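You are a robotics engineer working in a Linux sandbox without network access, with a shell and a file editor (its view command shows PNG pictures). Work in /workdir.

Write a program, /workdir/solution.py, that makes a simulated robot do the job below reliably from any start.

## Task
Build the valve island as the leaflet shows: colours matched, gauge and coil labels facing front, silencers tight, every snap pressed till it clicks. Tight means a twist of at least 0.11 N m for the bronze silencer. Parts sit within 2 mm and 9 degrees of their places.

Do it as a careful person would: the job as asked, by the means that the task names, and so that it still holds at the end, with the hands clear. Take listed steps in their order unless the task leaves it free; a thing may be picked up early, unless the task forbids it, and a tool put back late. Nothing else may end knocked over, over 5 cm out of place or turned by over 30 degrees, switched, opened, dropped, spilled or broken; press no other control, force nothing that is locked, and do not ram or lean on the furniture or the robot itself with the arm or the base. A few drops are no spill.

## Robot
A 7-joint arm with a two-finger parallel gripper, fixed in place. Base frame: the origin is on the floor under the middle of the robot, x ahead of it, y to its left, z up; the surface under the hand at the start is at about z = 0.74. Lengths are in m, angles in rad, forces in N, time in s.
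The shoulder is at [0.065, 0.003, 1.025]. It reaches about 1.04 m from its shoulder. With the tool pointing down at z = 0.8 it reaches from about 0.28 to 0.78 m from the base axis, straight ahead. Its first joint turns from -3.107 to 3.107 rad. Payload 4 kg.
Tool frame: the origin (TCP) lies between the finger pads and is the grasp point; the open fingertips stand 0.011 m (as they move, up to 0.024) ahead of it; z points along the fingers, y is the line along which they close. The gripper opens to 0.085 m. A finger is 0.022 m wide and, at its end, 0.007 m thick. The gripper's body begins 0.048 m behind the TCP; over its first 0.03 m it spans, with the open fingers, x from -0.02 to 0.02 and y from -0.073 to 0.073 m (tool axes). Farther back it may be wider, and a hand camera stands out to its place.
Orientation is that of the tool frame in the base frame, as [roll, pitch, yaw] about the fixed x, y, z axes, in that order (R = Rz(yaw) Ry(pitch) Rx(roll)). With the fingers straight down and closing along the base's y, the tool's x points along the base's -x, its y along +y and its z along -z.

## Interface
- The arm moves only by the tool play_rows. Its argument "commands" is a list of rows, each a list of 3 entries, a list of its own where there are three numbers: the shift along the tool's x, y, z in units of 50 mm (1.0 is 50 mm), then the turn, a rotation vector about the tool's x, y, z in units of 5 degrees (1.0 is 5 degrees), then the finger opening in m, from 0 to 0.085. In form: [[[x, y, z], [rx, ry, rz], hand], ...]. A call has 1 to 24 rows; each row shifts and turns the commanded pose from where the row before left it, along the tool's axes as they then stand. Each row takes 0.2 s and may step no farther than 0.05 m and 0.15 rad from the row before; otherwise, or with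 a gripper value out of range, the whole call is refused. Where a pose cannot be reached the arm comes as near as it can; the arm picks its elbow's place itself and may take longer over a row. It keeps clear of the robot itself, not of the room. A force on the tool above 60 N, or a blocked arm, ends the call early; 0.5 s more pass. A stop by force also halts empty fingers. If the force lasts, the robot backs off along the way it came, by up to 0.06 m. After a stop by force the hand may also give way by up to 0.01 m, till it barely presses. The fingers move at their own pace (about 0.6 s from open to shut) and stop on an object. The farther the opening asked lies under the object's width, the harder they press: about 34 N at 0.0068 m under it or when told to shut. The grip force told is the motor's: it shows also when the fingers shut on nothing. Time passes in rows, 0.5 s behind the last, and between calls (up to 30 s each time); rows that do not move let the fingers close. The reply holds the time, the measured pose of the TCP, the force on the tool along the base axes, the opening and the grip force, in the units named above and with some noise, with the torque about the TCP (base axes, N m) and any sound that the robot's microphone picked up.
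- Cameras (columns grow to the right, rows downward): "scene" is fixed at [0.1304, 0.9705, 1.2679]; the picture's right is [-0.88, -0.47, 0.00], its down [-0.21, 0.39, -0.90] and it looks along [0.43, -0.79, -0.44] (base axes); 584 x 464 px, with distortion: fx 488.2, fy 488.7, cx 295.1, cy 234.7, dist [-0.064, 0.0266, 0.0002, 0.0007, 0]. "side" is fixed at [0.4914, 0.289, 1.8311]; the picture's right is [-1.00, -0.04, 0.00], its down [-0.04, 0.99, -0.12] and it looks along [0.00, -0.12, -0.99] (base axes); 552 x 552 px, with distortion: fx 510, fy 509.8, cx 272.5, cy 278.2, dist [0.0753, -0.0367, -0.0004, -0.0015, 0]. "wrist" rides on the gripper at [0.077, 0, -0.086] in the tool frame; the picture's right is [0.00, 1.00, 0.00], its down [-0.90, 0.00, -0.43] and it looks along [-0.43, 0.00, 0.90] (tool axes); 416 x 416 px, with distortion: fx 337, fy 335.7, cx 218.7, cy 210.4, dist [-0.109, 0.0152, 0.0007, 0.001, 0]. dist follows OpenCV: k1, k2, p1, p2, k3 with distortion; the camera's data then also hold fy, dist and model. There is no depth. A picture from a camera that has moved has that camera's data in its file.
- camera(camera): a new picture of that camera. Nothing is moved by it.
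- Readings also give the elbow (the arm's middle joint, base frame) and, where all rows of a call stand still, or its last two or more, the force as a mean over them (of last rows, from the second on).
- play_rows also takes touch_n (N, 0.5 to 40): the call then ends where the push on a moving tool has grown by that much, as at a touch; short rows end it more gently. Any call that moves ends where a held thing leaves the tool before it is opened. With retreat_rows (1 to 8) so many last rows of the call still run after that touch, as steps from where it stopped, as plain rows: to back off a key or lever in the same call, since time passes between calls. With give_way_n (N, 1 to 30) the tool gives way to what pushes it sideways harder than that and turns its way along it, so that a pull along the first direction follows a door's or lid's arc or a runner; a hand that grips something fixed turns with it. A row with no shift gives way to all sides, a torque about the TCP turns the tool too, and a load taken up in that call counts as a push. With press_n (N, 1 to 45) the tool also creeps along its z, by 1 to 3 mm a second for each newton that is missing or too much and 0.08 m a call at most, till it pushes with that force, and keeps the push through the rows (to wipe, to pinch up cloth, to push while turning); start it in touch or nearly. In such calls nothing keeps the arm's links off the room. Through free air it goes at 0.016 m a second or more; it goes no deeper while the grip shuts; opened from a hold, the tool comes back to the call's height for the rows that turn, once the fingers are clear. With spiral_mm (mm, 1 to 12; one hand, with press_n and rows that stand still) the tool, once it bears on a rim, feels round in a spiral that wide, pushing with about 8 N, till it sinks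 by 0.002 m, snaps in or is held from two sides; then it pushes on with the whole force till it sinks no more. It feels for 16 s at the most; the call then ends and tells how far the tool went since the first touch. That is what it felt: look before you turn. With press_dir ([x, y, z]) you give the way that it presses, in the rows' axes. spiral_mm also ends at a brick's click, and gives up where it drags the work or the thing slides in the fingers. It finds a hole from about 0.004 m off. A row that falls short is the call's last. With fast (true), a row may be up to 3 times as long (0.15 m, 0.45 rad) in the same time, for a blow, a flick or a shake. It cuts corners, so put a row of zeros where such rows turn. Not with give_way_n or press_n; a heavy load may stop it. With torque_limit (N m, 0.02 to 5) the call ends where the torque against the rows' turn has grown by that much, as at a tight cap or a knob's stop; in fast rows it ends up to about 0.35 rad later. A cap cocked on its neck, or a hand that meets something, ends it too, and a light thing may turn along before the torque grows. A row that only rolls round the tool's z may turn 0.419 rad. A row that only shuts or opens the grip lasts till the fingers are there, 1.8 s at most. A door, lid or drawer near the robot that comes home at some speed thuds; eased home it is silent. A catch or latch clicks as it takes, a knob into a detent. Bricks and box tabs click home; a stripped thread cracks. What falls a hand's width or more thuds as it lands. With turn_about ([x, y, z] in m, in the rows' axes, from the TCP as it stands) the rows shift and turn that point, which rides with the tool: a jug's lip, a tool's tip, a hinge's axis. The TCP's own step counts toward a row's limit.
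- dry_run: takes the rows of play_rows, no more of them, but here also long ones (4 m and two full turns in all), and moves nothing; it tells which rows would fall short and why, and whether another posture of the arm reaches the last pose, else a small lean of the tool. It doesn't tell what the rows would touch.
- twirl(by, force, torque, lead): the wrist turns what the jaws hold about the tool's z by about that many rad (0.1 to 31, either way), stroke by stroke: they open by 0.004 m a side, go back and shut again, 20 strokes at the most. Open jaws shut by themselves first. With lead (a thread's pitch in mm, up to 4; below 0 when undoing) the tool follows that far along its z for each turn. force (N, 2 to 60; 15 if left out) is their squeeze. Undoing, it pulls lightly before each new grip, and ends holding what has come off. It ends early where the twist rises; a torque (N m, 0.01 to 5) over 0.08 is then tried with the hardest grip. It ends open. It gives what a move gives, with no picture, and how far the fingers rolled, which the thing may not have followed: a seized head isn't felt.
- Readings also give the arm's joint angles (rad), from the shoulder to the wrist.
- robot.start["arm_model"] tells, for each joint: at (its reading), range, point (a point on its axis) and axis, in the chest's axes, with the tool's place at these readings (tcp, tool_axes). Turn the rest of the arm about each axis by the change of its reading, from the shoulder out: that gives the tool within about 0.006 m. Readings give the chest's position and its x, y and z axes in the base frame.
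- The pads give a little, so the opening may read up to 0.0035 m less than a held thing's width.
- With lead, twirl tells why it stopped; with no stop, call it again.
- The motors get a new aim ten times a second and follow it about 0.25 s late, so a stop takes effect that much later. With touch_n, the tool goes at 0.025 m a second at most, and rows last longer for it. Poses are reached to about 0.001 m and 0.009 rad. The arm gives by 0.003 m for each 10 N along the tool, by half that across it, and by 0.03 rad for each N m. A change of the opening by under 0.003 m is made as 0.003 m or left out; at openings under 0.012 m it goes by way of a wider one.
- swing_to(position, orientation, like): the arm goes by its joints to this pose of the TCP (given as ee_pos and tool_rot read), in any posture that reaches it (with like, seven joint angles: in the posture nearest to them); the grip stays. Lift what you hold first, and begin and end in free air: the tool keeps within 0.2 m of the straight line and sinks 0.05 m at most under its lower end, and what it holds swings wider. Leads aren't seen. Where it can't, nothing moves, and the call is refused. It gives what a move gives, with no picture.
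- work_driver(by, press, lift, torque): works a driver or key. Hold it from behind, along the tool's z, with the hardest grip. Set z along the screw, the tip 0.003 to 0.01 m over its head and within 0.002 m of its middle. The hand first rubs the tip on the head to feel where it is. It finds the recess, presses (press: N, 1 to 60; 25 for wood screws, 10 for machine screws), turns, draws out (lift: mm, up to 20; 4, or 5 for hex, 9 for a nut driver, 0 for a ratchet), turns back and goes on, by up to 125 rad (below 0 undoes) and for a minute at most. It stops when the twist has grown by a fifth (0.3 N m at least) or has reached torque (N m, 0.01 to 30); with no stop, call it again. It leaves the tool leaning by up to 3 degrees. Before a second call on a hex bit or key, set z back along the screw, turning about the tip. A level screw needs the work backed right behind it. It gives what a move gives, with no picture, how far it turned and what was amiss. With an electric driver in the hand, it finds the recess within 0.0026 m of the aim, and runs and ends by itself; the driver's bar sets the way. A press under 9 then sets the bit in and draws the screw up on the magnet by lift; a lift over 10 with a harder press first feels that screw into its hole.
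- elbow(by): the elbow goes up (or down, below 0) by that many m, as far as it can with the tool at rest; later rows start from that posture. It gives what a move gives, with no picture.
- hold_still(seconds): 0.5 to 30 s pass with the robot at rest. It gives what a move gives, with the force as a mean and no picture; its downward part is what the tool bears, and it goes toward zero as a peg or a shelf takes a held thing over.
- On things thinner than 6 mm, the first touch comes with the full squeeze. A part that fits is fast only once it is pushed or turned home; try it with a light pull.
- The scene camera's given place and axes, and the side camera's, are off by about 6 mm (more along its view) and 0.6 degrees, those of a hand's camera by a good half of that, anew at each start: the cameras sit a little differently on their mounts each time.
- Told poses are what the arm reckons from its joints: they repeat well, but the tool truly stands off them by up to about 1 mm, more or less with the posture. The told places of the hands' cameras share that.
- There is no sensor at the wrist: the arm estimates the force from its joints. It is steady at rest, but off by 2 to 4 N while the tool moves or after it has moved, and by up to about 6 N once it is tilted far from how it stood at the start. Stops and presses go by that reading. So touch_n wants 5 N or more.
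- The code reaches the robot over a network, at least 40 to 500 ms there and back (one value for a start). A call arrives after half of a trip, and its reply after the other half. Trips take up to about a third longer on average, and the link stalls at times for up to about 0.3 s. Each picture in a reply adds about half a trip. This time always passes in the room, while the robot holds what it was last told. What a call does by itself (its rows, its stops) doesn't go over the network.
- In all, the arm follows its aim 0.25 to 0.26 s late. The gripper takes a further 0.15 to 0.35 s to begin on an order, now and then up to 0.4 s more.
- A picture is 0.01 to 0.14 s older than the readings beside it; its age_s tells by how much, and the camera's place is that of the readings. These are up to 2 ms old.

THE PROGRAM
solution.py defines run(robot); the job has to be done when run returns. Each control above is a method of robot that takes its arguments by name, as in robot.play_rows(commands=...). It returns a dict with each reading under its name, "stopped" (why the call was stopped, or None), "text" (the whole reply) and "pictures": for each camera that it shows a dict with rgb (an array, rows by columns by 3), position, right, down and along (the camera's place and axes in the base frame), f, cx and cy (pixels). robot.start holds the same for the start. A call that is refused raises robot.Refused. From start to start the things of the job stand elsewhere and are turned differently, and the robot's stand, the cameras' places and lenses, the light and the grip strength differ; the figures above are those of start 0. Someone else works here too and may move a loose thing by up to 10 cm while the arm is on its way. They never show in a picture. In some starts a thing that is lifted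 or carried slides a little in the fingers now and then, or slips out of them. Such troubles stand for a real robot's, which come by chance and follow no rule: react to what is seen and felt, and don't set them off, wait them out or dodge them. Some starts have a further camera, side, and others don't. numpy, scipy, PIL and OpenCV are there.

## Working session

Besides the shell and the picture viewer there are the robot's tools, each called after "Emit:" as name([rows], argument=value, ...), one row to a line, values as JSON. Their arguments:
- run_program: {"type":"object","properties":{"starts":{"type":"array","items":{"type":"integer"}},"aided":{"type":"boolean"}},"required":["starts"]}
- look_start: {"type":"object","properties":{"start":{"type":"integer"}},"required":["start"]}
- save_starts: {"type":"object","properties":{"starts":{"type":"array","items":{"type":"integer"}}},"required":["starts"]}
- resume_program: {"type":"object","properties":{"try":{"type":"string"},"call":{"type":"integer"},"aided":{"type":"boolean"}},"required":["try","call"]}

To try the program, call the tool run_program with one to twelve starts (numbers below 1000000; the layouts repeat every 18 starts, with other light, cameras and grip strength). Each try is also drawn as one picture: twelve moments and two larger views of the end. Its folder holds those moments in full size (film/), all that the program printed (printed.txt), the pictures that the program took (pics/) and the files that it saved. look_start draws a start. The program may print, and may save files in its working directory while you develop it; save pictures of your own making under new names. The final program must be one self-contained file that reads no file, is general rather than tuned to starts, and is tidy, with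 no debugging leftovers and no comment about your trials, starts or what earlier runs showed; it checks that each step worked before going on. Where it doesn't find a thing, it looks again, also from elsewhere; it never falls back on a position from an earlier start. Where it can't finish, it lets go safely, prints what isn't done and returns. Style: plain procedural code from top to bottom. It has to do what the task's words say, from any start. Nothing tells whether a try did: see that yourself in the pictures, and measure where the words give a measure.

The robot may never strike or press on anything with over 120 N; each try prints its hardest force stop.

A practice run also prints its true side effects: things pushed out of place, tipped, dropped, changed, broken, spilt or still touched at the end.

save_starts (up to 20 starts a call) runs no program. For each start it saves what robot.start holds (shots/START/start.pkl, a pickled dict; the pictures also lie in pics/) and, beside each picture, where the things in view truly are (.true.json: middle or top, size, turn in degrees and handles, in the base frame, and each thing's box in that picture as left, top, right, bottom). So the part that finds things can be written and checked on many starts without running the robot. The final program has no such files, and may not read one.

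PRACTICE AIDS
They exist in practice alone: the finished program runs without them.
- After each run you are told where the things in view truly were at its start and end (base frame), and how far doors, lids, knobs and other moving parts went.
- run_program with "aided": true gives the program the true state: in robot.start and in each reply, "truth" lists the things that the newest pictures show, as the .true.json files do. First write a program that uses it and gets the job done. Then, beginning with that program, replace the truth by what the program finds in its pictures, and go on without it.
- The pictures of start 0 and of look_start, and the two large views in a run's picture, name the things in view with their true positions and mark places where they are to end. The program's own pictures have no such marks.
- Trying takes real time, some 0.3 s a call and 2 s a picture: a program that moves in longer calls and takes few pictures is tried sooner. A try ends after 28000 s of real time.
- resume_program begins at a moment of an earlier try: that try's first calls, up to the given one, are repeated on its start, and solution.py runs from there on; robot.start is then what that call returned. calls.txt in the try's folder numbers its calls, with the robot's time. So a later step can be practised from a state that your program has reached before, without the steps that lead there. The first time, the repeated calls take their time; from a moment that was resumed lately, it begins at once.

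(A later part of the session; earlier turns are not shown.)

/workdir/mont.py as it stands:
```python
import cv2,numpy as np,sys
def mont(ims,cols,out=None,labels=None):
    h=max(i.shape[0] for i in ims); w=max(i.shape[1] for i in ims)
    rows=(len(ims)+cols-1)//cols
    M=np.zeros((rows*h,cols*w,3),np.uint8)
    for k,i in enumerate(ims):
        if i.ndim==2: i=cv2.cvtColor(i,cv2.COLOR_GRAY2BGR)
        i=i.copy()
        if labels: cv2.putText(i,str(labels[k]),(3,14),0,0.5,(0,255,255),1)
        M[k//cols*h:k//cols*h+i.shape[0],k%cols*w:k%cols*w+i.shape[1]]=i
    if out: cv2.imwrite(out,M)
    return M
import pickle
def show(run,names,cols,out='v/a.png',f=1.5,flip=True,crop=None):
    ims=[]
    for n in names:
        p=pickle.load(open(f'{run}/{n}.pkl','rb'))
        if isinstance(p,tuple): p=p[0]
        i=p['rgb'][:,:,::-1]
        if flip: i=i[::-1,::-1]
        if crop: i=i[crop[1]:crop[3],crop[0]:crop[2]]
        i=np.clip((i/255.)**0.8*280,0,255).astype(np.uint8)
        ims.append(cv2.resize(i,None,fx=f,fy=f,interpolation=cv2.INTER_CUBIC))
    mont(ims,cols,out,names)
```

Emit:
run_program(starts=[50000,50001,50002,50003,50004,50005,50006,50007,50008,50009,50010,50011])

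```text
start 50000: the program ran to its end; ended at 1300 s after 546 calls; force stops 0; side effects: none; picture: runs/031_start50000/film.png
truly, at the start (base frame, m): black solenoid coil middle [0.478, 0.148, 0.754], turned -54.0 degrees; black solenoid coil middle [0.601, 0.213, 0.754], turned -108.0 degrees; black solenoid coil middle [0.521, -0.294, 0.754], turned -90.0 degrees; black solenoid coil middle [0.535, -0.376, 0.754], turned -114.0 degrees; red clamp valve middle [0.792, 0.255, 0.769], turned -123.0 degrees; red coil cap middle [0.756, -0.029, 0.747], turned 60.0 degrees; yellow clamp valve middle [0.678, 0.166, 0.769], turned -130.0 degrees; yellow coil cap middle [0.537, 0.29, 0.747], turned -174.0 degrees; green clamp valve middle [0.66, -0.278, 0.769], turned -82.0 degrees; green coil cap middle [0.371, -0.25, 0.747], turned -78.0 degrees; blue clamp valve middle [0.708, -0.394, 0.754], turned 5.0 degrees; blue coil cap middle [0.483, -0.019, 0.747], turned -142.0 degrees; black blanking plate middle [0.546, -0.112, 0.748], turned -119.0 degrees; bronze silencer middle [0.765, 0.18, 0.78], turned -90.0 degrees; bronze silencer middle [0.765, 0.12, 0.78], turned -90.0 degrees; pressure gauge middle [0.765, -0.28, 0.781], turned -90.0 degrees
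truly, at the end (base frame, m): black solenoid coil middle [0.616, -0.004, 0.808], turned -90.0 degrees; black solenoid coil middle [0.616, 0.042, 0.808], turned -90.0 degrees; black solenoid coil middle [0.616, -0.05, 0.808], turned -90.0 degrees; black solenoid coil middle [0.616, -0.142, 0.808], turned -90.0 degrees; red clamp valve middle [0.635, 0.042, 0.8], turned -90.0 degrees; red coil cap middle [0.621, 0.042, 0.829], turned 60.0 degrees; yellow clamp valve middle [0.635, -0.004, 0.8], turned -90.0 degrees; yellow coil cap middle [0.621, -0.004, 0.829], turned 156.0 degrees; green clamp valve middle [0.635, -0.05, 0.8], turned -90.0 degrees; green coil cap middle [0.621, -0.05, 0.829], turned -32.0 degrees; blue clamp valve middle [0.635, -0.142, 0.8], turned -90.0 degrees; blue coil cap middle [0.621, -0.142, 0.829], turned -165.0 degrees; black blanking plate middle [0.635, -0.096, 0.779], turned -90.0 degrees; bronze silencer middle [0.613, 0.096, 0.787], turned -112.0 degrees; bronze silencer middle [0.659, 0.096, 0.787], turned -82.0 degrees; pressure gauge middle [0.657, -0.196, 0.787], turned -90.0 degrees
Blanking plate: the fingers did not shut on it.
Yellow valve: it slipped out of the fingers.
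The valve island is built.

start 50001: the program ran to its end; ended at 1046 s after 542 calls; force stops 0; side effects: none; picture: runs/031_start50001/film.png
truly, at the start (base frame, m): black solenoid coil middle [0.481, 0.277, 0.754], turned 51.0 degrees; black solenoid coil middle [0.435, 0.191, 0.754], turned -58.0 degrees; black solenoid coil middle [0.538, -0.049, 0.754], turned -60.0 degrees; black solenoid coil middle [0.45, -0.189, 0.754], turned -122.0 degrees; red clamp valve middle [0.74, 0.358, 0.769], turned -98.0 degrees; red coil cap middle [0.525, -0.294, 0.747], turned -29.0 degrees; yellow clamp valve middle [0.671, 0.286, 0.769], turned -99.0 degrees; yellow coil cap middle [0.526, 0.226, 0.747], turned -162.0 degrees; green clamp valve middle [0.674, -0.162, 0.754], turned -49.0 degrees; green coil cap middle [0.554, -0.103, 0.747], turned 85.0 degrees; blue clamp valve middle [0.666, -0.285, 0.769], turned -103.0 degrees; blue coil cap middle [0.378, 0.049, 0.747], turned 133.0 degrees; black blanking plate middle [0.62, -0.412, 0.748], turned -119.0 degrees; bronze silencer middle [0.765, 0.28, 0.78], turned -90.0 degrees; bronze silencer middle [0.765, 0.22, 0.78], turned -90.0 degrees; pressure gauge middle [0.765, -0.18, 0.781], turned -90.0 degrees
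truly, at the end (base frame, m): black solenoid coil middle [0.616, 0.05, 0.808], turned -90.0 degrees; black solenoid coil middle [0.616, 0.142, 0.808], turned -90.0 degrees; black solenoid coil middle [0.616, 0.096, 0.808], turned -90.0 degrees; black solenoid coil middle [0.616, -0.042, 0.808], turned -90.0 degrees; red clamp valve middle [0.635, 0.142, 0.8], turned -90.0 degrees; red coil cap middle [0.621, 0.142, 0.829], turned 9.0 degrees; yellow clamp valve middle [0.635, 0.096, 0.8], turned -90.0 degrees; yellow coil cap middle [0.621, 0.096, 0.829], turned -176.0 degrees; green clamp valve middle [0.635, 0.05, 0.8], turned -90.0 degrees; green coil cap middle [0.621, 0.05, 0.829], turned 98.0 degrees; blue clamp valve middle [0.635, -0.042, 0.8], turned -90.0 degrees; blue coil cap middle [0.621, -0.042, 0.829], turned 116.0 degrees; black blanking plate middle [0.635, 0.004, 0.779], turned -91.0 degrees; bronze silencer middle [0.613, 0.196, 0.787], turned -125.0 degrees; bronze silencer middle [0.659, 0.196, 0.787], turned -89.0 degrees; pressure gauge middle [0.657, -0.096, 0.787], turned -90.0 degrees
The valve island is built.

start 50002: the program ran to its end; ended at 1198 s after 601 calls; force stops 0; side effects: none; picture: runs/031_start50002/film.png
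truly, at the start (base frame, m): black solenoid coil middle [0.451, 0.523, 0.754], turned 2.0 degrees; black solenoid coil middle [0.382, 0.35, 0.754], turned -121.0 degrees; black solenoid coil middle [0.409, -0.005, 0.754], turned -99.0 degrees; black solenoid coil middle [0.531, -0.057, 0.754], turned -122.0 degrees; red clamp valve middle [0.72, 0.527, 0.769], turned -85.0 degrees; red coil cap middle [0.409, 0.476, 0.747], turned 143.0 degrees; yellow clamp valve middle [0.6, 0.439, 0.769], turned -96.0 degrees; yellow coil cap middle [0.642, 0.578, 0.747], turned 101.0 degrees; green clamp valve middle [0.612, -0.027, 0.754], turned 101.0 degrees; green coil cap middle [0.488, 0.191, 0.747], turned -129.0 degrees; blue clamp valve middle [0.613, -0.129, 0.754], turned 7.0 degrees; blue coil cap middle [0.398, 0.301, 0.747], turned -119.0 degrees; black blanking plate middle [0.3, -0.053, 0.748], turned -131.0 degrees; bronze silencer middle [0.715, 0.43, 0.78], turned -90.0 degrees; bronze silencer middle [0.715, 0.37, 0.78], turned -90.0 degrees; pressure gauge middle [0.715, -0.03, 0.781], turned -90.0 degrees
truly, at the end (base frame, m): black solenoid coil middle [0.566, 0.108, 0.808], turned -90.0 degrees; black solenoid coil middle [0.566, 0.292, 0.808], turned -90.0 degrees; black solenoid coil middle [0.566, 0.246, 0.808], turned -90.0 degrees; black solenoid coil middle [0.566, 0.2, 0.808], turned -91.0 degrees; red clamp valve middle [0.585, 0.292, 0.8], turned -90.0 degrees; red coil cap middle [0.571, 0.292, 0.829], turned 126.0 degrees; yellow clamp valve middle [0.585, 0.246, 0.8], turned -90.0 degrees; yellow coil cap middle [0.571, 0.246, 0.829], turned 134.0 degrees; green clamp valve middle [0.585, 0.2, 0.8], turned -90.0 degrees; green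 coil cap middle [0.571, 0.2, 0.829], turned -143.0 degrees; blue clamp valve middle [0.585, 0.108, 0.8], turned -90.0 degrees; blue coil cap middle [0.571, 0.108, 0.829], turned -148.0 degrees; black blanking plate middle [0.585, 0.154, 0.779], turned -90.0 degrees; bronze silencer middle [0.563, 0.346, 0.787], turned -54.0 degrees; bronze silencer middle [0.609, 0.346, 0.787], turned -92.0 degrees; pressure gauge middle [0.607, 0.054, 0.787], turned -91.0 degrees
Blue valve: it had shifted in the fingers.
The valve island is built.

start 50003: the program ran to its end; ended at 1135 s after 559 calls; force stops 0; side effects: none; picture: runs/031_start50003/film.png
truly, at the start (base frame, m): black solenoid coil middle [0.439, 0.492, 0.754], turned -117.0 degrees; black solenoid coil middle [0.387, 0.381, 0.754], turned -97.0 degrees; black solenoid coil middle [0.488, -0.054, 0.754], turned -123.0 degrees; black solenoid coil middle [0.487, 0.004, 0.754], turned -165.0 degrees; red clamp valve middle [0.597, 0.536, 0.769], turned -99.0 degrees; red coil cap middle [0.673, 0.178, 0.747], turned 159.0 degrees; yellow clamp valve middle [0.631, 0.458, 0.754], turned 73.0 degrees; yellow coil cap middle [0.667, 0.276, 0.747], turned 107.0 degrees; green clamp valve middle [0.633, -0.029, 0.769], turned -90.0 degrees; green coil cap middle [0.308, 0.306, 0.747], turned 66.0 degrees; blue clamp valve middle [0.641, -0.11, 0.769], turned -120.0 degrees; blue coil cap middle [0.382, 0.208, 0.747], turned 39.0 degrees; black blanking plate middle [0.657, 0.061, 0.748], turned -167.0 degrees; bronze silencer middle [0.715, 0.43, 0.78], turned -90.0 degrees; bronze silencer middle [0.715, 0.37, 0.78], turned -90.0 degrees; pressure gauge middle [0.715, -0.03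, 0.781], turned -90.0 degrees
truly, at the end (base frame, m): black solenoid coil middle [0.566, 0.108, 0.808], turned -90.0 degrees; black solenoid coil middle [0.566, 0.292, 0.808], turned -90.0 degrees; black solenoid coil middle [0.566, 0.2, 0.808], turned -90.0 degrees; black solenoid coil middle [0.566, 0.246, 0.808], turned -90.0 degrees; red clamp valve middle [0.585, 0.292, 0.8], turned -90.0 degrees; red coil cap middle [0.571, 0.292, 0.829], turned 176.0 degrees; yellow clamp valve middle [0.585, 0.246, 0.8], turned -90.0 degrees; yellow coil cap middle [0.571, 0.246, 0.829], turned 107.0 degrees; green clamp valve middle [0.585, 0.2, 0.8], turned -90.0 degrees; green coil cap middle [0.571, 0.2, 0.829], turned 35.0 degrees; blue clamp valve middle [0.585, 0.108, 0.8], turned -90.0 degrees; blue coil cap middle [0.571, 0.108, 0.829], turned 25.0 degrees; black blanking plate middle [0.585, 0.154, 0.779], turned -90.0 degrees; bronze silencer middle [0.563, 0.346, 0.787], turned -54.0 degrees; bronze silencer middle [0.609, 0.346, 0.787], turned -93.0 degrees; pressure gauge middle [0.607, 0.054, 0.787], turned -90.0 degrees
The valve island is built.

start 50004: the program ran to its end; ended at 1087 s after 526 calls; force stops 0; side effects: none; picture: runs/031_start50004/film.png
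truly, at the start (base frame, m): black solenoid coil middle [0.391, 0.455, 0.754], turned -109.0 degrees; black solenoid coil middle [0.444, 0.389, 0.754], turned -49.0 degrees; black solenoid coil middle [0.481, -0.001, 0.754], turned -113.0 degrees; black solenoid coil middle [0.444, -0.078, 0.754], turned -105.0 degrees; red clamp valve middle [0.643, 0.539, 0.769], turned -82.0 degrees; red coil cap middle [0.459, 0.339, 0.747], turned -64.0 degrees; yellow clamp valve middle [0.627, 0.482, 0.769], turned -76.0 degrees; yellow coil cap middle [0.696, 0.155, 0.747], turned 97.0 degrees; green clamp valve middle [0.62, 0.028, 0.769], turned -81.0 degrees; green coil cap middle [0.505, 0.124, 0.747], turned -114.0 degrees; blue clamp valve middle [0.619, -0.047, 0.769], turned -85.0 degrees; blue coil cap middle [0.42, 0.086, 0.747], turned 138.0 degrees; black blanking plate middle [0.644, -0.137, 0.748], turned 174.0 degrees; bronze silencer middle [0.715, 0.48, 0.78], turned -90.0 degrees; bronze silencer middle [0.715, 0.42, 0.78], turned -90.0 degrees; pressure gauge middle [0.715, 0.02, 0.781], turned -90.0 degrees
truly, at the end (base frame, m): black solenoid coil middle [0.566, 0.296, 0.808], turned -90.0 degrees; black solenoid coil middle [0.567, 0.342, 0.808], turned -90.0 degrees; black solenoid coil middle [0.566, 0.25, 0.808], turned -90.0 degrees; black solenoid coil middle [0.566, 0.158, 0.808], turned -90.0 degrees; red clamp valve middle [0.585, 0.342, 0.8], turned -90.0 degrees; red coil cap middle [0.571, 0.342, 0.829], turned -81.0 degrees; yellow clamp valve middle [0.585, 0.296, 0.8], turned -90.0 degrees; yellow coil cap middle [0.571, 0.296, 0.829], turned 97.0 degrees; green clamp valve middle [0.585, 0.25, 0.8], turned -90.0 degrees; green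 coil cap middle [0.571, 0.25, 0.829], turned -99.0 degrees; blue clamp valve middle [0.585, 0.158, 0.8], turned -90.0 degrees; blue coil cap middle [0.571, 0.158, 0.829], turned 138.0 degrees; black blanking plate middle [0.585, 0.204, 0.779], turned -90.0 degrees; bronze silencer middle [0.563, 0.396, 0.787], turned -118.0 degrees; bronze silencer middle [0.609, 0.396, 0.787], turned -90.0 degrees; pressure gauge middle [0.607, 0.104, 0.787], turned -90.0 degrees
The valve island is built.

start 50005: the program ran to its end; ended at 1140 s after 539 calls; force stops 0; side effects: none; picture: runs/031_start50005/film.png
truly, at the start (base frame, m): black solenoid coil middle [0.472, 0.323, 0.754], turned -122.0 degrees; black solenoid coil middle [0.53, 0.312, 0.754], turned -126.0 degrees; black solenoid coil middle [0.479, -0.025, 0.754], turned -71.0 degrees; black solenoid coil middle [0.516, -0.115, 0.754], turned -98.0 degrees; red clamp valve middle [0.714, 0.491, 0.769], turned -93.0 degrees; red coil cap middle [0.515, 0.217, 0.747], turned 133.0 degrees; yellow clamp valve middle [0.653, 0.401, 0.769], turned -111.0 degrees; yellow coil cap middle [0.724, 0.1, 0.747], turned 52.0 degrees; green clamp valve middle [0.673, -0.097, 0.769], turned -96.0 degrees; green coil cap middle [0.734, 0.144, 0.747], turned 16.0 degrees; blue clamp valve middle [0.633, -0.187, 0.769], turned -81.0 degrees; blue coil cap middle [0.485, 0.537, 0.747], turned -82.0 degrees; black blanking plate middle [0.637, -0.255, 0.748], turned -5.0 degrees; bronze silencer middle [0.765, 0.38, 0.78], turned -90.0 degrees; bronze silencer middle [0.765, 0.32, 0.78], turned -90.0 degrees; pressure gauge middle [0.765, -0.08, 0.781], turned -90.0 degrees
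truly, at the end (base frame, m): black solenoid coil middle [0.616, 0.196, 0.808], turned -90.0 degrees; black solenoid coil middle [0.616, 0.242, 0.808], turned -90.0 degrees; black solenoid coil middle [0.616, 0.15, 0.808], turned -90.0 degrees; black solenoid coil middle [0.616, 0.058, 0.808], turned -90.0 degrees; red clamp valve middle [0.635, 0.242, 0.8], turned -90.0 degrees; red coil cap middle [0.621, 0.242, 0.829], turned 133.0 degrees; yellow clamp valve middle [0.635, 0.196, 0.8], turned -90.0 degrees; yellow coil cap middle [0.621, 0.196, 0.829], turned 54.0 degrees; green clamp valve middle [0.635, 0.15, 0.8], turned -90.0 degrees; green coil cap middle [0.621, 0.15, 0.829], turned 14.0 degrees; blue clamp valve middle [0.635, 0.058, 0.8], turned -90.0 degrees; blue coil cap middle [0.621, 0.058, 0.829], turned -124.0 degrees; black blanking plate middle [0.635, 0.104, 0.779], turned -90.0 degrees; bronze silencer middle [0.613, 0.296, 0.787], turned -120.0 degrees; bronze silencer middle [0.659, 0.296, 0.787], turned -82.0 degrees; pressure gauge middle [0.657, 0.004, 0.787], turned -91.0 degrees
The valve island is built.

start 50006: the program ran to its end; ended at 1200 s after 563 calls; force stops 0; side effects: none; picture: runs/031_start50006/film.png
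truly, at the start (base frame, m): black solenoid coil middle [0.591, 0.394, 0.754], turned -66.0 degrees; black solenoid coil middle [0.473, 0.343, 0.754], turned -90.0 degrees; black solenoid coil middle [0.54, -0.048, 0.754], turned -101.0 degrees; black solenoid coil middle [0.455, -0.13, 0.754], turned -107.0 degrees; red clamp valve middle [0.809, 0.388, 0.769], turned -105.0 degrees; red coil cap middle [0.717, 0.207, 0.747], turned 91.0 degrees; yellow clamp valve middle [0.665, 0.34, 0.769], turned -99.0 degrees; yellow coil cap middle [0.569, 0.121, 0.747], turned -82.0 degrees; green clamp valve middle [0.645, -0.135, 0.754], turned -172.0 degrees; green coil cap middle [0.479, -0.264, 0.747], turned 91.0 degrees; blue clamp valve middle [0.759, -0.209, 0.769], turned -119.0 degrees; blue coil cap middle [0.712, -0.039, 0.747], turned 62.0 degrees; black blanking plate middle [0.652, -0.321, 0.748], turned -161.0 degrees; bronze silencer middle [0.765, 0.33, 0.78], turned -90.0 degrees; bronze silencer middle [0.765, 0.27, 0.78], turned -90.0 degrees; pressure gauge middle [0.765, -0.13, 0.781], turned -90.0 degrees
truly, at the end (base frame, m): black solenoid coil middle [0.616, 0.192, 0.808], turned -90.0 degrees; black solenoid coil middle [0.616, 0.008, 0.808], turned -90.0 degrees; black solenoid coil middle [0.616, 0.146, 0.808], turned -90.0 degrees; black solenoid coil middle [0.616, 0.1, 0.808], turned -90.0 degrees; red clamp valve middle [0.635, 0.192, 0.8], turned -90.0 degrees; red coil cap middle [0.621, 0.192, 0.829], turned 88.0 degrees; yellow clamp valve middle [0.635, 0.146, 0.8], turned -90.0 degrees; yellow coil cap middle [0.621, 0.146, 0.829], turned -62.0 degrees; green clamp valve middle [0.635, 0.1, 0.8], turned -90.0 degrees;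 green coil cap middle [0.621, 0.1, 0.829], turned 136.0 degrees; blue clamp valve middle [0.635, 0.008, 0.8], turned -90.0 degrees; blue coil cap middle [0.621, 0.008, 0.829], turned 60.0 degrees; black blanking plate middle [0.635, 0.054, 0.779], turned -90.0 degrees; bronze silencer middle [0.613, 0.246, 0.787], turned -53.0 degrees; bronze silencer middle [0.659, 0.246, 0.787], turned -88.0 degrees; pressure gauge middle [0.657, -0.046, 0.787], turned -90.0 degrees
The valve island is built.

start 50007: the program ran to its end; ended at 989 s after 525 calls; force stops 0; side effects: none; picture: runs/031_start50007/film.png
truly, at the start (base frame, m): black solenoid coil middle [0.439, 0.508, 0.754], turned -87.0 degrees; black solenoid coil middle [0.39, 0.408, 0.754], turned -108.0 degrees; black solenoid coil middle [0.424, 0.026, 0.754], turned -110.0 degrees; black solenoid coil middle [0.516, -0.096, 0.754], turned -82.0 degrees; red clamp valve middle [0.582, 0.591, 0.769], turned -94.0 degrees; red coil cap middle [0.418, -0.045, 0.747], turned -148.0 degrees; yellow clamp valve middle [0.623, 0.479, 0.769], turned -105.0 degrees; yellow coil cap middle [0.498, 0.16, 0.747], turned 48.0 degrees; green clamp valve middle [0.621, 0.002, 0.769], turned -95.0 degrees; green coil cap middle [0.709, -0.098, 0.747], turned 46.0 degrees; blue clamp valve middle [0.607, -0.092, 0.769], turned -80.0 degrees; blue coil cap middle [0.686, 0.187, 0.747], turned -154.0 degrees; black blanking plate middle [0.511, -0.163, 0.748], turned 21.0 degrees; bronze silencer middle [0.715, 0.48, 0.78], turned -90.0 degrees; bronze silencer middle [0.715, 0.42, 0.78], turned -90.0 degrees; pressure gauge middle [0.715, 0.02, 0.781], turned -90.0 degrees
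truly, at the end (base frame, m): black solenoid coil middle [0.566, 0.296, 0.808], turned -90.0 degrees; black solenoid coil middle [0.566, 0.342, 0.808], turned -90.0 degrees; black solenoid coil middle [0.566, 0.25, 0.808], turned -90.0 degrees; black solenoid coil middle [0.566, 0.158, 0.808], turned -90.0 degrees; red clamp valve middle [0.585, 0.342, 0.8], turned -90.0 degrees; red coil cap middle [0.571, 0.342, 0.829], turned -107.0 degrees; yellow clamp valve middle [0.585, 0.296, 0.8], turned -90.0 degrees; yellow coil cap middle [0.571, 0.296, 0.829], turned 59.0 degrees; green clamp valve middle [0.585, 0.25, 0.8], turned -90.0 degrees; green coil cap middle [0.571, 0.25, 0.829], turned 92.0 degrees; blue clamp valve middle [0.585, 0.158, 0.8], turned -90.0 degrees; blue coil cap middle [0.571, 0.158, 0.829], turned -156.0 degrees; black blanking plate middle [0.585, 0.204, 0.779], turned -90.0 degrees; bronze silencer middle [0.563, 0.396, 0.787], turned -121.0 degrees; bronze silencer middle [0.609, 0.396, 0.787], turned -88.0 degrees; pressure gauge middle [0.607, 0.104, 0.787], turned -90.0 degrees
Blue valve: it slipped out of the fingers.
The valve island is built.

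start 50008: the program ran to its end; ended at 1196 s after 540 calls; force stops 0; side effects: none; picture: runs/031_start50008/film.png
truly, at the start (base frame, m): black solenoid coil middle [0.476, 0.501, 0.754], turned -84.0 degrees; black solenoid coil middle [0.39, 0.327, 0.754], turned -69.0 degrees; black solenoid coil middle [0.467, 0.037, 0.754], turned -88.0 degrees; black solenoid coil middle [0.392, 0.012, 0.754], turned -110.0 degrees; red clamp valve middle [0.694, 0.525, 0.769], turned -90.0 degrees; red coil cap middle [0.725, -0.113, 0.747], turned 106.0 degrees; yellow clamp valve middle [0.617, 0.441, 0.769], turned -99.0 degrees; yellow coil cap middle [0.503, 0.316, 0.747], turned -123.0 degrees; green clamp valve middle [0.619, -0.05, 0.769], turned -87.0 degrees; green coil cap middle [0.499, 0.146, 0.747], turned -67.0 degrees; blue clamp valve middle [0.612, -0.104, 0.769], turned -107.0 degrees; blue coil cap middle [0.526, -0.03, 0.747], turned -106.0 degrees; black blanking plate middle [0.72, -0.171, 0.748], turned 112.0 degrees; bronze silencer middle [0.715, 0.43, 0.78], turned -90.0 degrees; bronze silencer middle [0.715, 0.37, 0.78], turned -90.0 degrees; pressure gauge middle [0.715, -0.03, 0.781], turned -90.0 degrees
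truly, at the end (base frame, m): black solenoid coil middle [0.566, 0.108, 0.808], turned -90.0 degrees; black solenoid coil middle [0.566, 0.292, 0.808], turned -90.0 degrees; black solenoid coil middle [0.566, 0.246, 0.808], turned -90.0 degrees; black solenoid coil middle [0.566, 0.2, 0.808], turned -90.0 degrees; red clamp valve middle [0.585, 0.292, 0.8], turned -90.0 degrees; red coil cap middle [0.571, 0.292, 0.829], turned 137.0 degrees; yellow clamp valve middle [0.585, 0.246, 0.8], turned -90.0 degrees; yellow coil cap middle [0.571, 0.246, 0.829], turned -126.0 degrees; green clamp valve middle [0.585, 0.2, 0.8], turned -90.0 degrees; green coil cap middle [0.571, 0.2, 0.829], turned -66.0 degrees; blue clamp valve middle [0.585, 0.108, 0.8], turned -90.0 degrees; blue coil cap middle [0.571, 0.108, 0.829], turned -88.0 degrees; black blanking plate middle [0.585, 0.154, 0.779], turned -90.0 degrees; bronze silencer middle [0.563, 0.346, 0.787], turned -69.0 degrees; bronze silencer middle [0.609, 0.346, 0.787], turned -85.0 degrees; pressure gauge middle [0.607, 0.054, 0.787], turned -90.0 degrees
The valve island is built.

start 50009: the program ran to its end; ended at 1081 s after 552 calls; force stops 0; side effects: none; picture: runs/031_start50009/film.png
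truly, at the start (base frame, m): black solenoid coil middle [0.521, 0.419, 0.754], turned -51.0 degrees; black solenoid coil middle [0.459, 0.21, 0.754], turned -87.0 degrees; black solenoid coil middle [0.397, -0.103, 0.754], turned -125.0 degrees; black solenoid coil middle [0.512, -0.211, 0.754], turned -73.0 degrees; red clamp valve middle [0.638, 0.417, 0.754], turned -40.0 degrees; red coil cap middle [0.494, 0.269, 0.747], turned 160.0 degrees; yellow clamp valve middle [0.62, 0.335, 0.769], turned -91.0 degrees; yellow coil cap middle [0.447, 0.346, 0.747], turned -6.0 degrees; green clamp valve middle [0.616, -0.144, 0.769], turned -115.0 degrees; green coil cap middle [0.665, 0.29, 0.747], turned 98.0 degrees; blue clamp valve middle [0.604, -0.202, 0.769], turned -90.0 degrees; blue coil cap middle [0.707, 0.141, 0.747], turned 99.0 degrees; black blanking plate middle [0.598, -0.39, 0.748], turned 128.0 degrees; bronze silencer middle [0.715, 0.33, 0.78], turned -90.0 degrees; bronze silencer middle [0.715, 0.27, 0.78], turned -90.0 degrees; pressure gauge middle [0.715, -0.13, 0.781], turned -90.0 degrees
truly, at the end (base frame, m): black solenoid coil middle [0.566, 0.146, 0.808], turned -90.0 degrees; black solenoid coil middle [0.566, 0.192, 0.808], turned -90.0 degrees; black solenoid coil middle [0.566, 0.1, 0.808], turned -90.0 degrees; black solenoid coil middle [0.566, 0.008, 0.808], turned -90.0 degrees; red clamp valve middle [0.585, 0.192, 0.8], turned -90.0 degrees; red coil cap middle [0.571, 0.192, 0.829], turned 142.0 degrees; yellow clamp valve middle [0.585, 0.146, 0.8], turned -90.0 degrees; yellow coil cap middle [0.571, 0.146, 0.829], turned -36.0 degrees; green clamp valve middle [0.585, 0.1, 0.8], turned -90.0 degrees; green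 coil cap middle [0.571, 0.1, 0.829], turned 85.0 degrees; blue clamp valve middle [0.585, 0.008, 0.8], turned -90.0 degrees; blue coil cap middle [0.571, 0.008, 0.829], turned 82.0 degrees; black blanking plate middle [0.585, 0.054, 0.779], turned -90.0 degrees; bronze silencer middle [0.563, 0.246, 0.787], turned -60.0 degrees; bronze silencer middle [0.609, 0.246, 0.787], turned -86.0 degrees; pressure gauge middle [0.607, -0.046, 0.787], turned -90.0 degrees
Push-in fitting: it slipped out of the fingers.
The valve island is built.

start 50010: the program ran to its end; ended at 1190 s after 601 calls; force stops 0; side effects: none; picture: runs/031_start50010/film.png
truly, at the start (base frame, m): black solenoid coil middle [0.4, 0.46, 0.754], turned -81.0 degrees; black solenoid coil middle [0.406, 0.323, 0.754], turned -87.0 degrees; black solenoid coil middle [0.48, -0.061, 0.754], turned -65.0 degrees; black solenoid coil middle [0.53, -0.206, 0.754], turned -94.0 degrees; red clamp valve middle [0.644, 0.487, 0.754], turned -88.0 degrees; red coil cap middle [0.717, 0.228, 0.747], turned -49.0 degrees; yellow clamp valve middle [0.604, 0.391, 0.769], turned -75.0 degrees; yellow coil cap middle [0.487, 0.26, 0.747], turned -123.0 degrees; green clamp valve middle [0.636, -0.084, 0.754], turned 142.0 degrees; green coil cap middle [0.72, -0.187, 0.747], turned 165.0 degrees; blue clamp valve middle [0.631, -0.16, 0.769], turned -102.0 degrees; blue coil cap middle [0.418, 0.051, 0.747], turned 101.0 degrees; black blanking plate middle [0.698, 0.07, 0.748], turned -87.0 degrees; bronze silencer middle [0.715, 0.38, 0.78], turned -90.0 degrees; bronze silencer middle [0.715, 0.32, 0.78], turned -90.0 degrees; pressure gauge middle [0.715, -0.08, 0.781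], turned -90.0 degrees
truly, at the end (base frame, m): black solenoid coil middle [0.566, 0.15, 0.808], turned -90.0 degrees; black solenoid coil middle [0.566, 0.242, 0.808], turned -91.0 degrees; black solenoid coil middle [0.566, 0.196, 0.808], turned -91.0 degrees; black solenoid coil middle [0.566, 0.058, 0.808], turned -90.0 degrees; red clamp valve middle [0.585, 0.242, 0.8], turned -90.0 degrees; red coil cap middle [0.571, 0.242, 0.829], turned -32.0 degrees; yellow clamp valve middle [0.585, 0.196, 0.8], turned -90.0 degrees; yellow coil cap middle [0.571, 0.196, 0.829], turned -137.0 degrees; green clamp valve middle [0.585, 0.15, 0.8], turned -90.0 degrees; green coil cap middle [0.571, 0.15, 0.829], turned -163.0 degrees; blue clamp valve middle [0.585, 0.058, 0.8], turned -90.0 degrees; blue coil cap middle [0.571, 0.058, 0.829], turned 87.0 degrees; black blanking plate middle [0.585, 0.104, 0.779], turned -90.0 degrees; bronze silencer middle [0.563, 0.296, 0.787], turned -55.0 degrees; bronze silencer middle [0.609, 0.296, 0.787], turned -76.0 degrees; pressure gauge middle [0.607, 0.004, 0.787], turned -90.0 degrees
Push-in fitting: it slipped out of the fingers.
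The valve island is built.

start 50011: the program ran to its end; ended at 1151 s after 536 calls; force stops 0; side effects: none; picture: runs/031_start50011/film.png
truly, at the start (base frame, m): black solenoid coil middle [0.438, 0.425, 0.754], turned -64.0 degrees; black solenoid coil middle [0.427, 0.24, 0.754], turned -87.0 degrees; black solenoid coil middle [0.475, -0.088, 0.754], turned -76.0 degrees; black solenoid coil middle [0.379, -0.163, 0.754], turned -83.0 degrees; red clamp valve middle [0.596, 0.396, 0.769], turned -113.0 degrees; red coil cap middle [0.689, 0.094, 0.747], turned 128.0 degrees; yellow clamp valve middle [0.587, 0.326, 0.769], turned -88.0 degrees; yellow coil cap middle [0.499, 0.086, 0.747], turned 57.0 degrees; green clamp valve middle [0.614, -0.133, 0.769], turned -75.0 degrees; green coil cap middle [0.67, 0.144, 0.747], turned -155.0 degrees; blue clamp valve middle [0.625, -0.205, 0.769], turned -111.0 degrees; blue coil cap middle [0.734, 0.184, 0.747], turned -59.0 degrees; black blanking plate middle [0.618, -0.305, 0.748], turned 24.0 degrees; bronze silencer middle [0.715, 0.33, 0.78], turned -90.0 degrees; bronze silencer middle [0.715, 0.27, 0.78], turned -90.0 degrees; pressure gauge middle [0.715, -0.13, 0.781], turned -90.0 degrees
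truly, at the end (base frame, m): black solenoid coil middle [0.566, 0.008, 0.808], turned -90.0 degrees; black solenoid coil middle [0.566, 0.192, 0.808], turned -90.0 degrees; black solenoid coil middle [0.566, 0.146, 0.808], turned -90.0 degrees; black solenoid coil middle [0.566, 0.1, 0.808], turned -90.0 degrees; red clamp valve middle [0.585, 0.192, 0.8], turned -90.0 degrees; red coil cap middle [0.571, 0.192, 0.829], turned 139.0 degrees; yellow clamp valve middle [0.585, 0.146, 0.8], turned -90.0 degrees; yellow coil cap middle [0.571, 0.146, 0.829], turned 56.0 degrees; green clamp valve middle [0.585, 0.1, 0.8], turned -90.0 degrees; green coil cap middle [0.571, 0.1, 0.829], turned -152.0 degrees; blue clamp valve middle [0.585, 0.008, 0.8], turned -90.0 degrees; blue coil cap middle [0.571, 0.008, 0.829], turned -73.0 degrees; black blanking plate middle [0.585, 0.054, 0.779], turned -90.0 degrees; bronze silencer middle [0.563, 0.246, 0.787], turned -51.0 degrees; bronze silencer middle [0.609, 0.246, 0.787], turned -77.0 degrees; pressure gauge middle [0.607, -0.046, 0.787], turned -90.0 degrees
The valve island is built.
```

```bash
cd /workdir && grep -n "DEV\|log(\|truth\|open(" solution.py | cut -c1-140; cat > lastpics.py <<'E'
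import glob,cv2,sys,numpy as np
from mont import mont
ims=[];ls=[]
for d in sorted(glob.glob(f'runs/{sys.argv[1]}_*')):
    f=sorted(glob.glob(d+'/pics/*wrist.png'),key=lambda s:int(s.split('/')[-1].split('_')[0]))[-1]
    ims.append(np.clip((cv2.imread(f)/255)**.8*270,0,255).astype(np.uint8)[::-1,::-1][:300]);ls.append(d.split('start')[1])
mont(ims,4,'v/a.png',ls)
E
python lastpics.py 031
```

```text
730:        hit &= np.abs(np.log(shaded(paint, normal)[:, None] / PAINTS[like])).max(2).min(1) < 0.55
751:    level = np.log(colour.mean(2) + 0.02).astype(np.float32)
767:                expected = np.log(paint.mean())
825:        level = np.abs(np.log(np.where(face[1][:, None], PAINT_TOP[face[0]], PAINT_SIDE[face[0]]))).max(1)
959:        slope = np.gradient(np.log(sample(view["rgb"], pixels).mean(2) + 5), axis=1)
```

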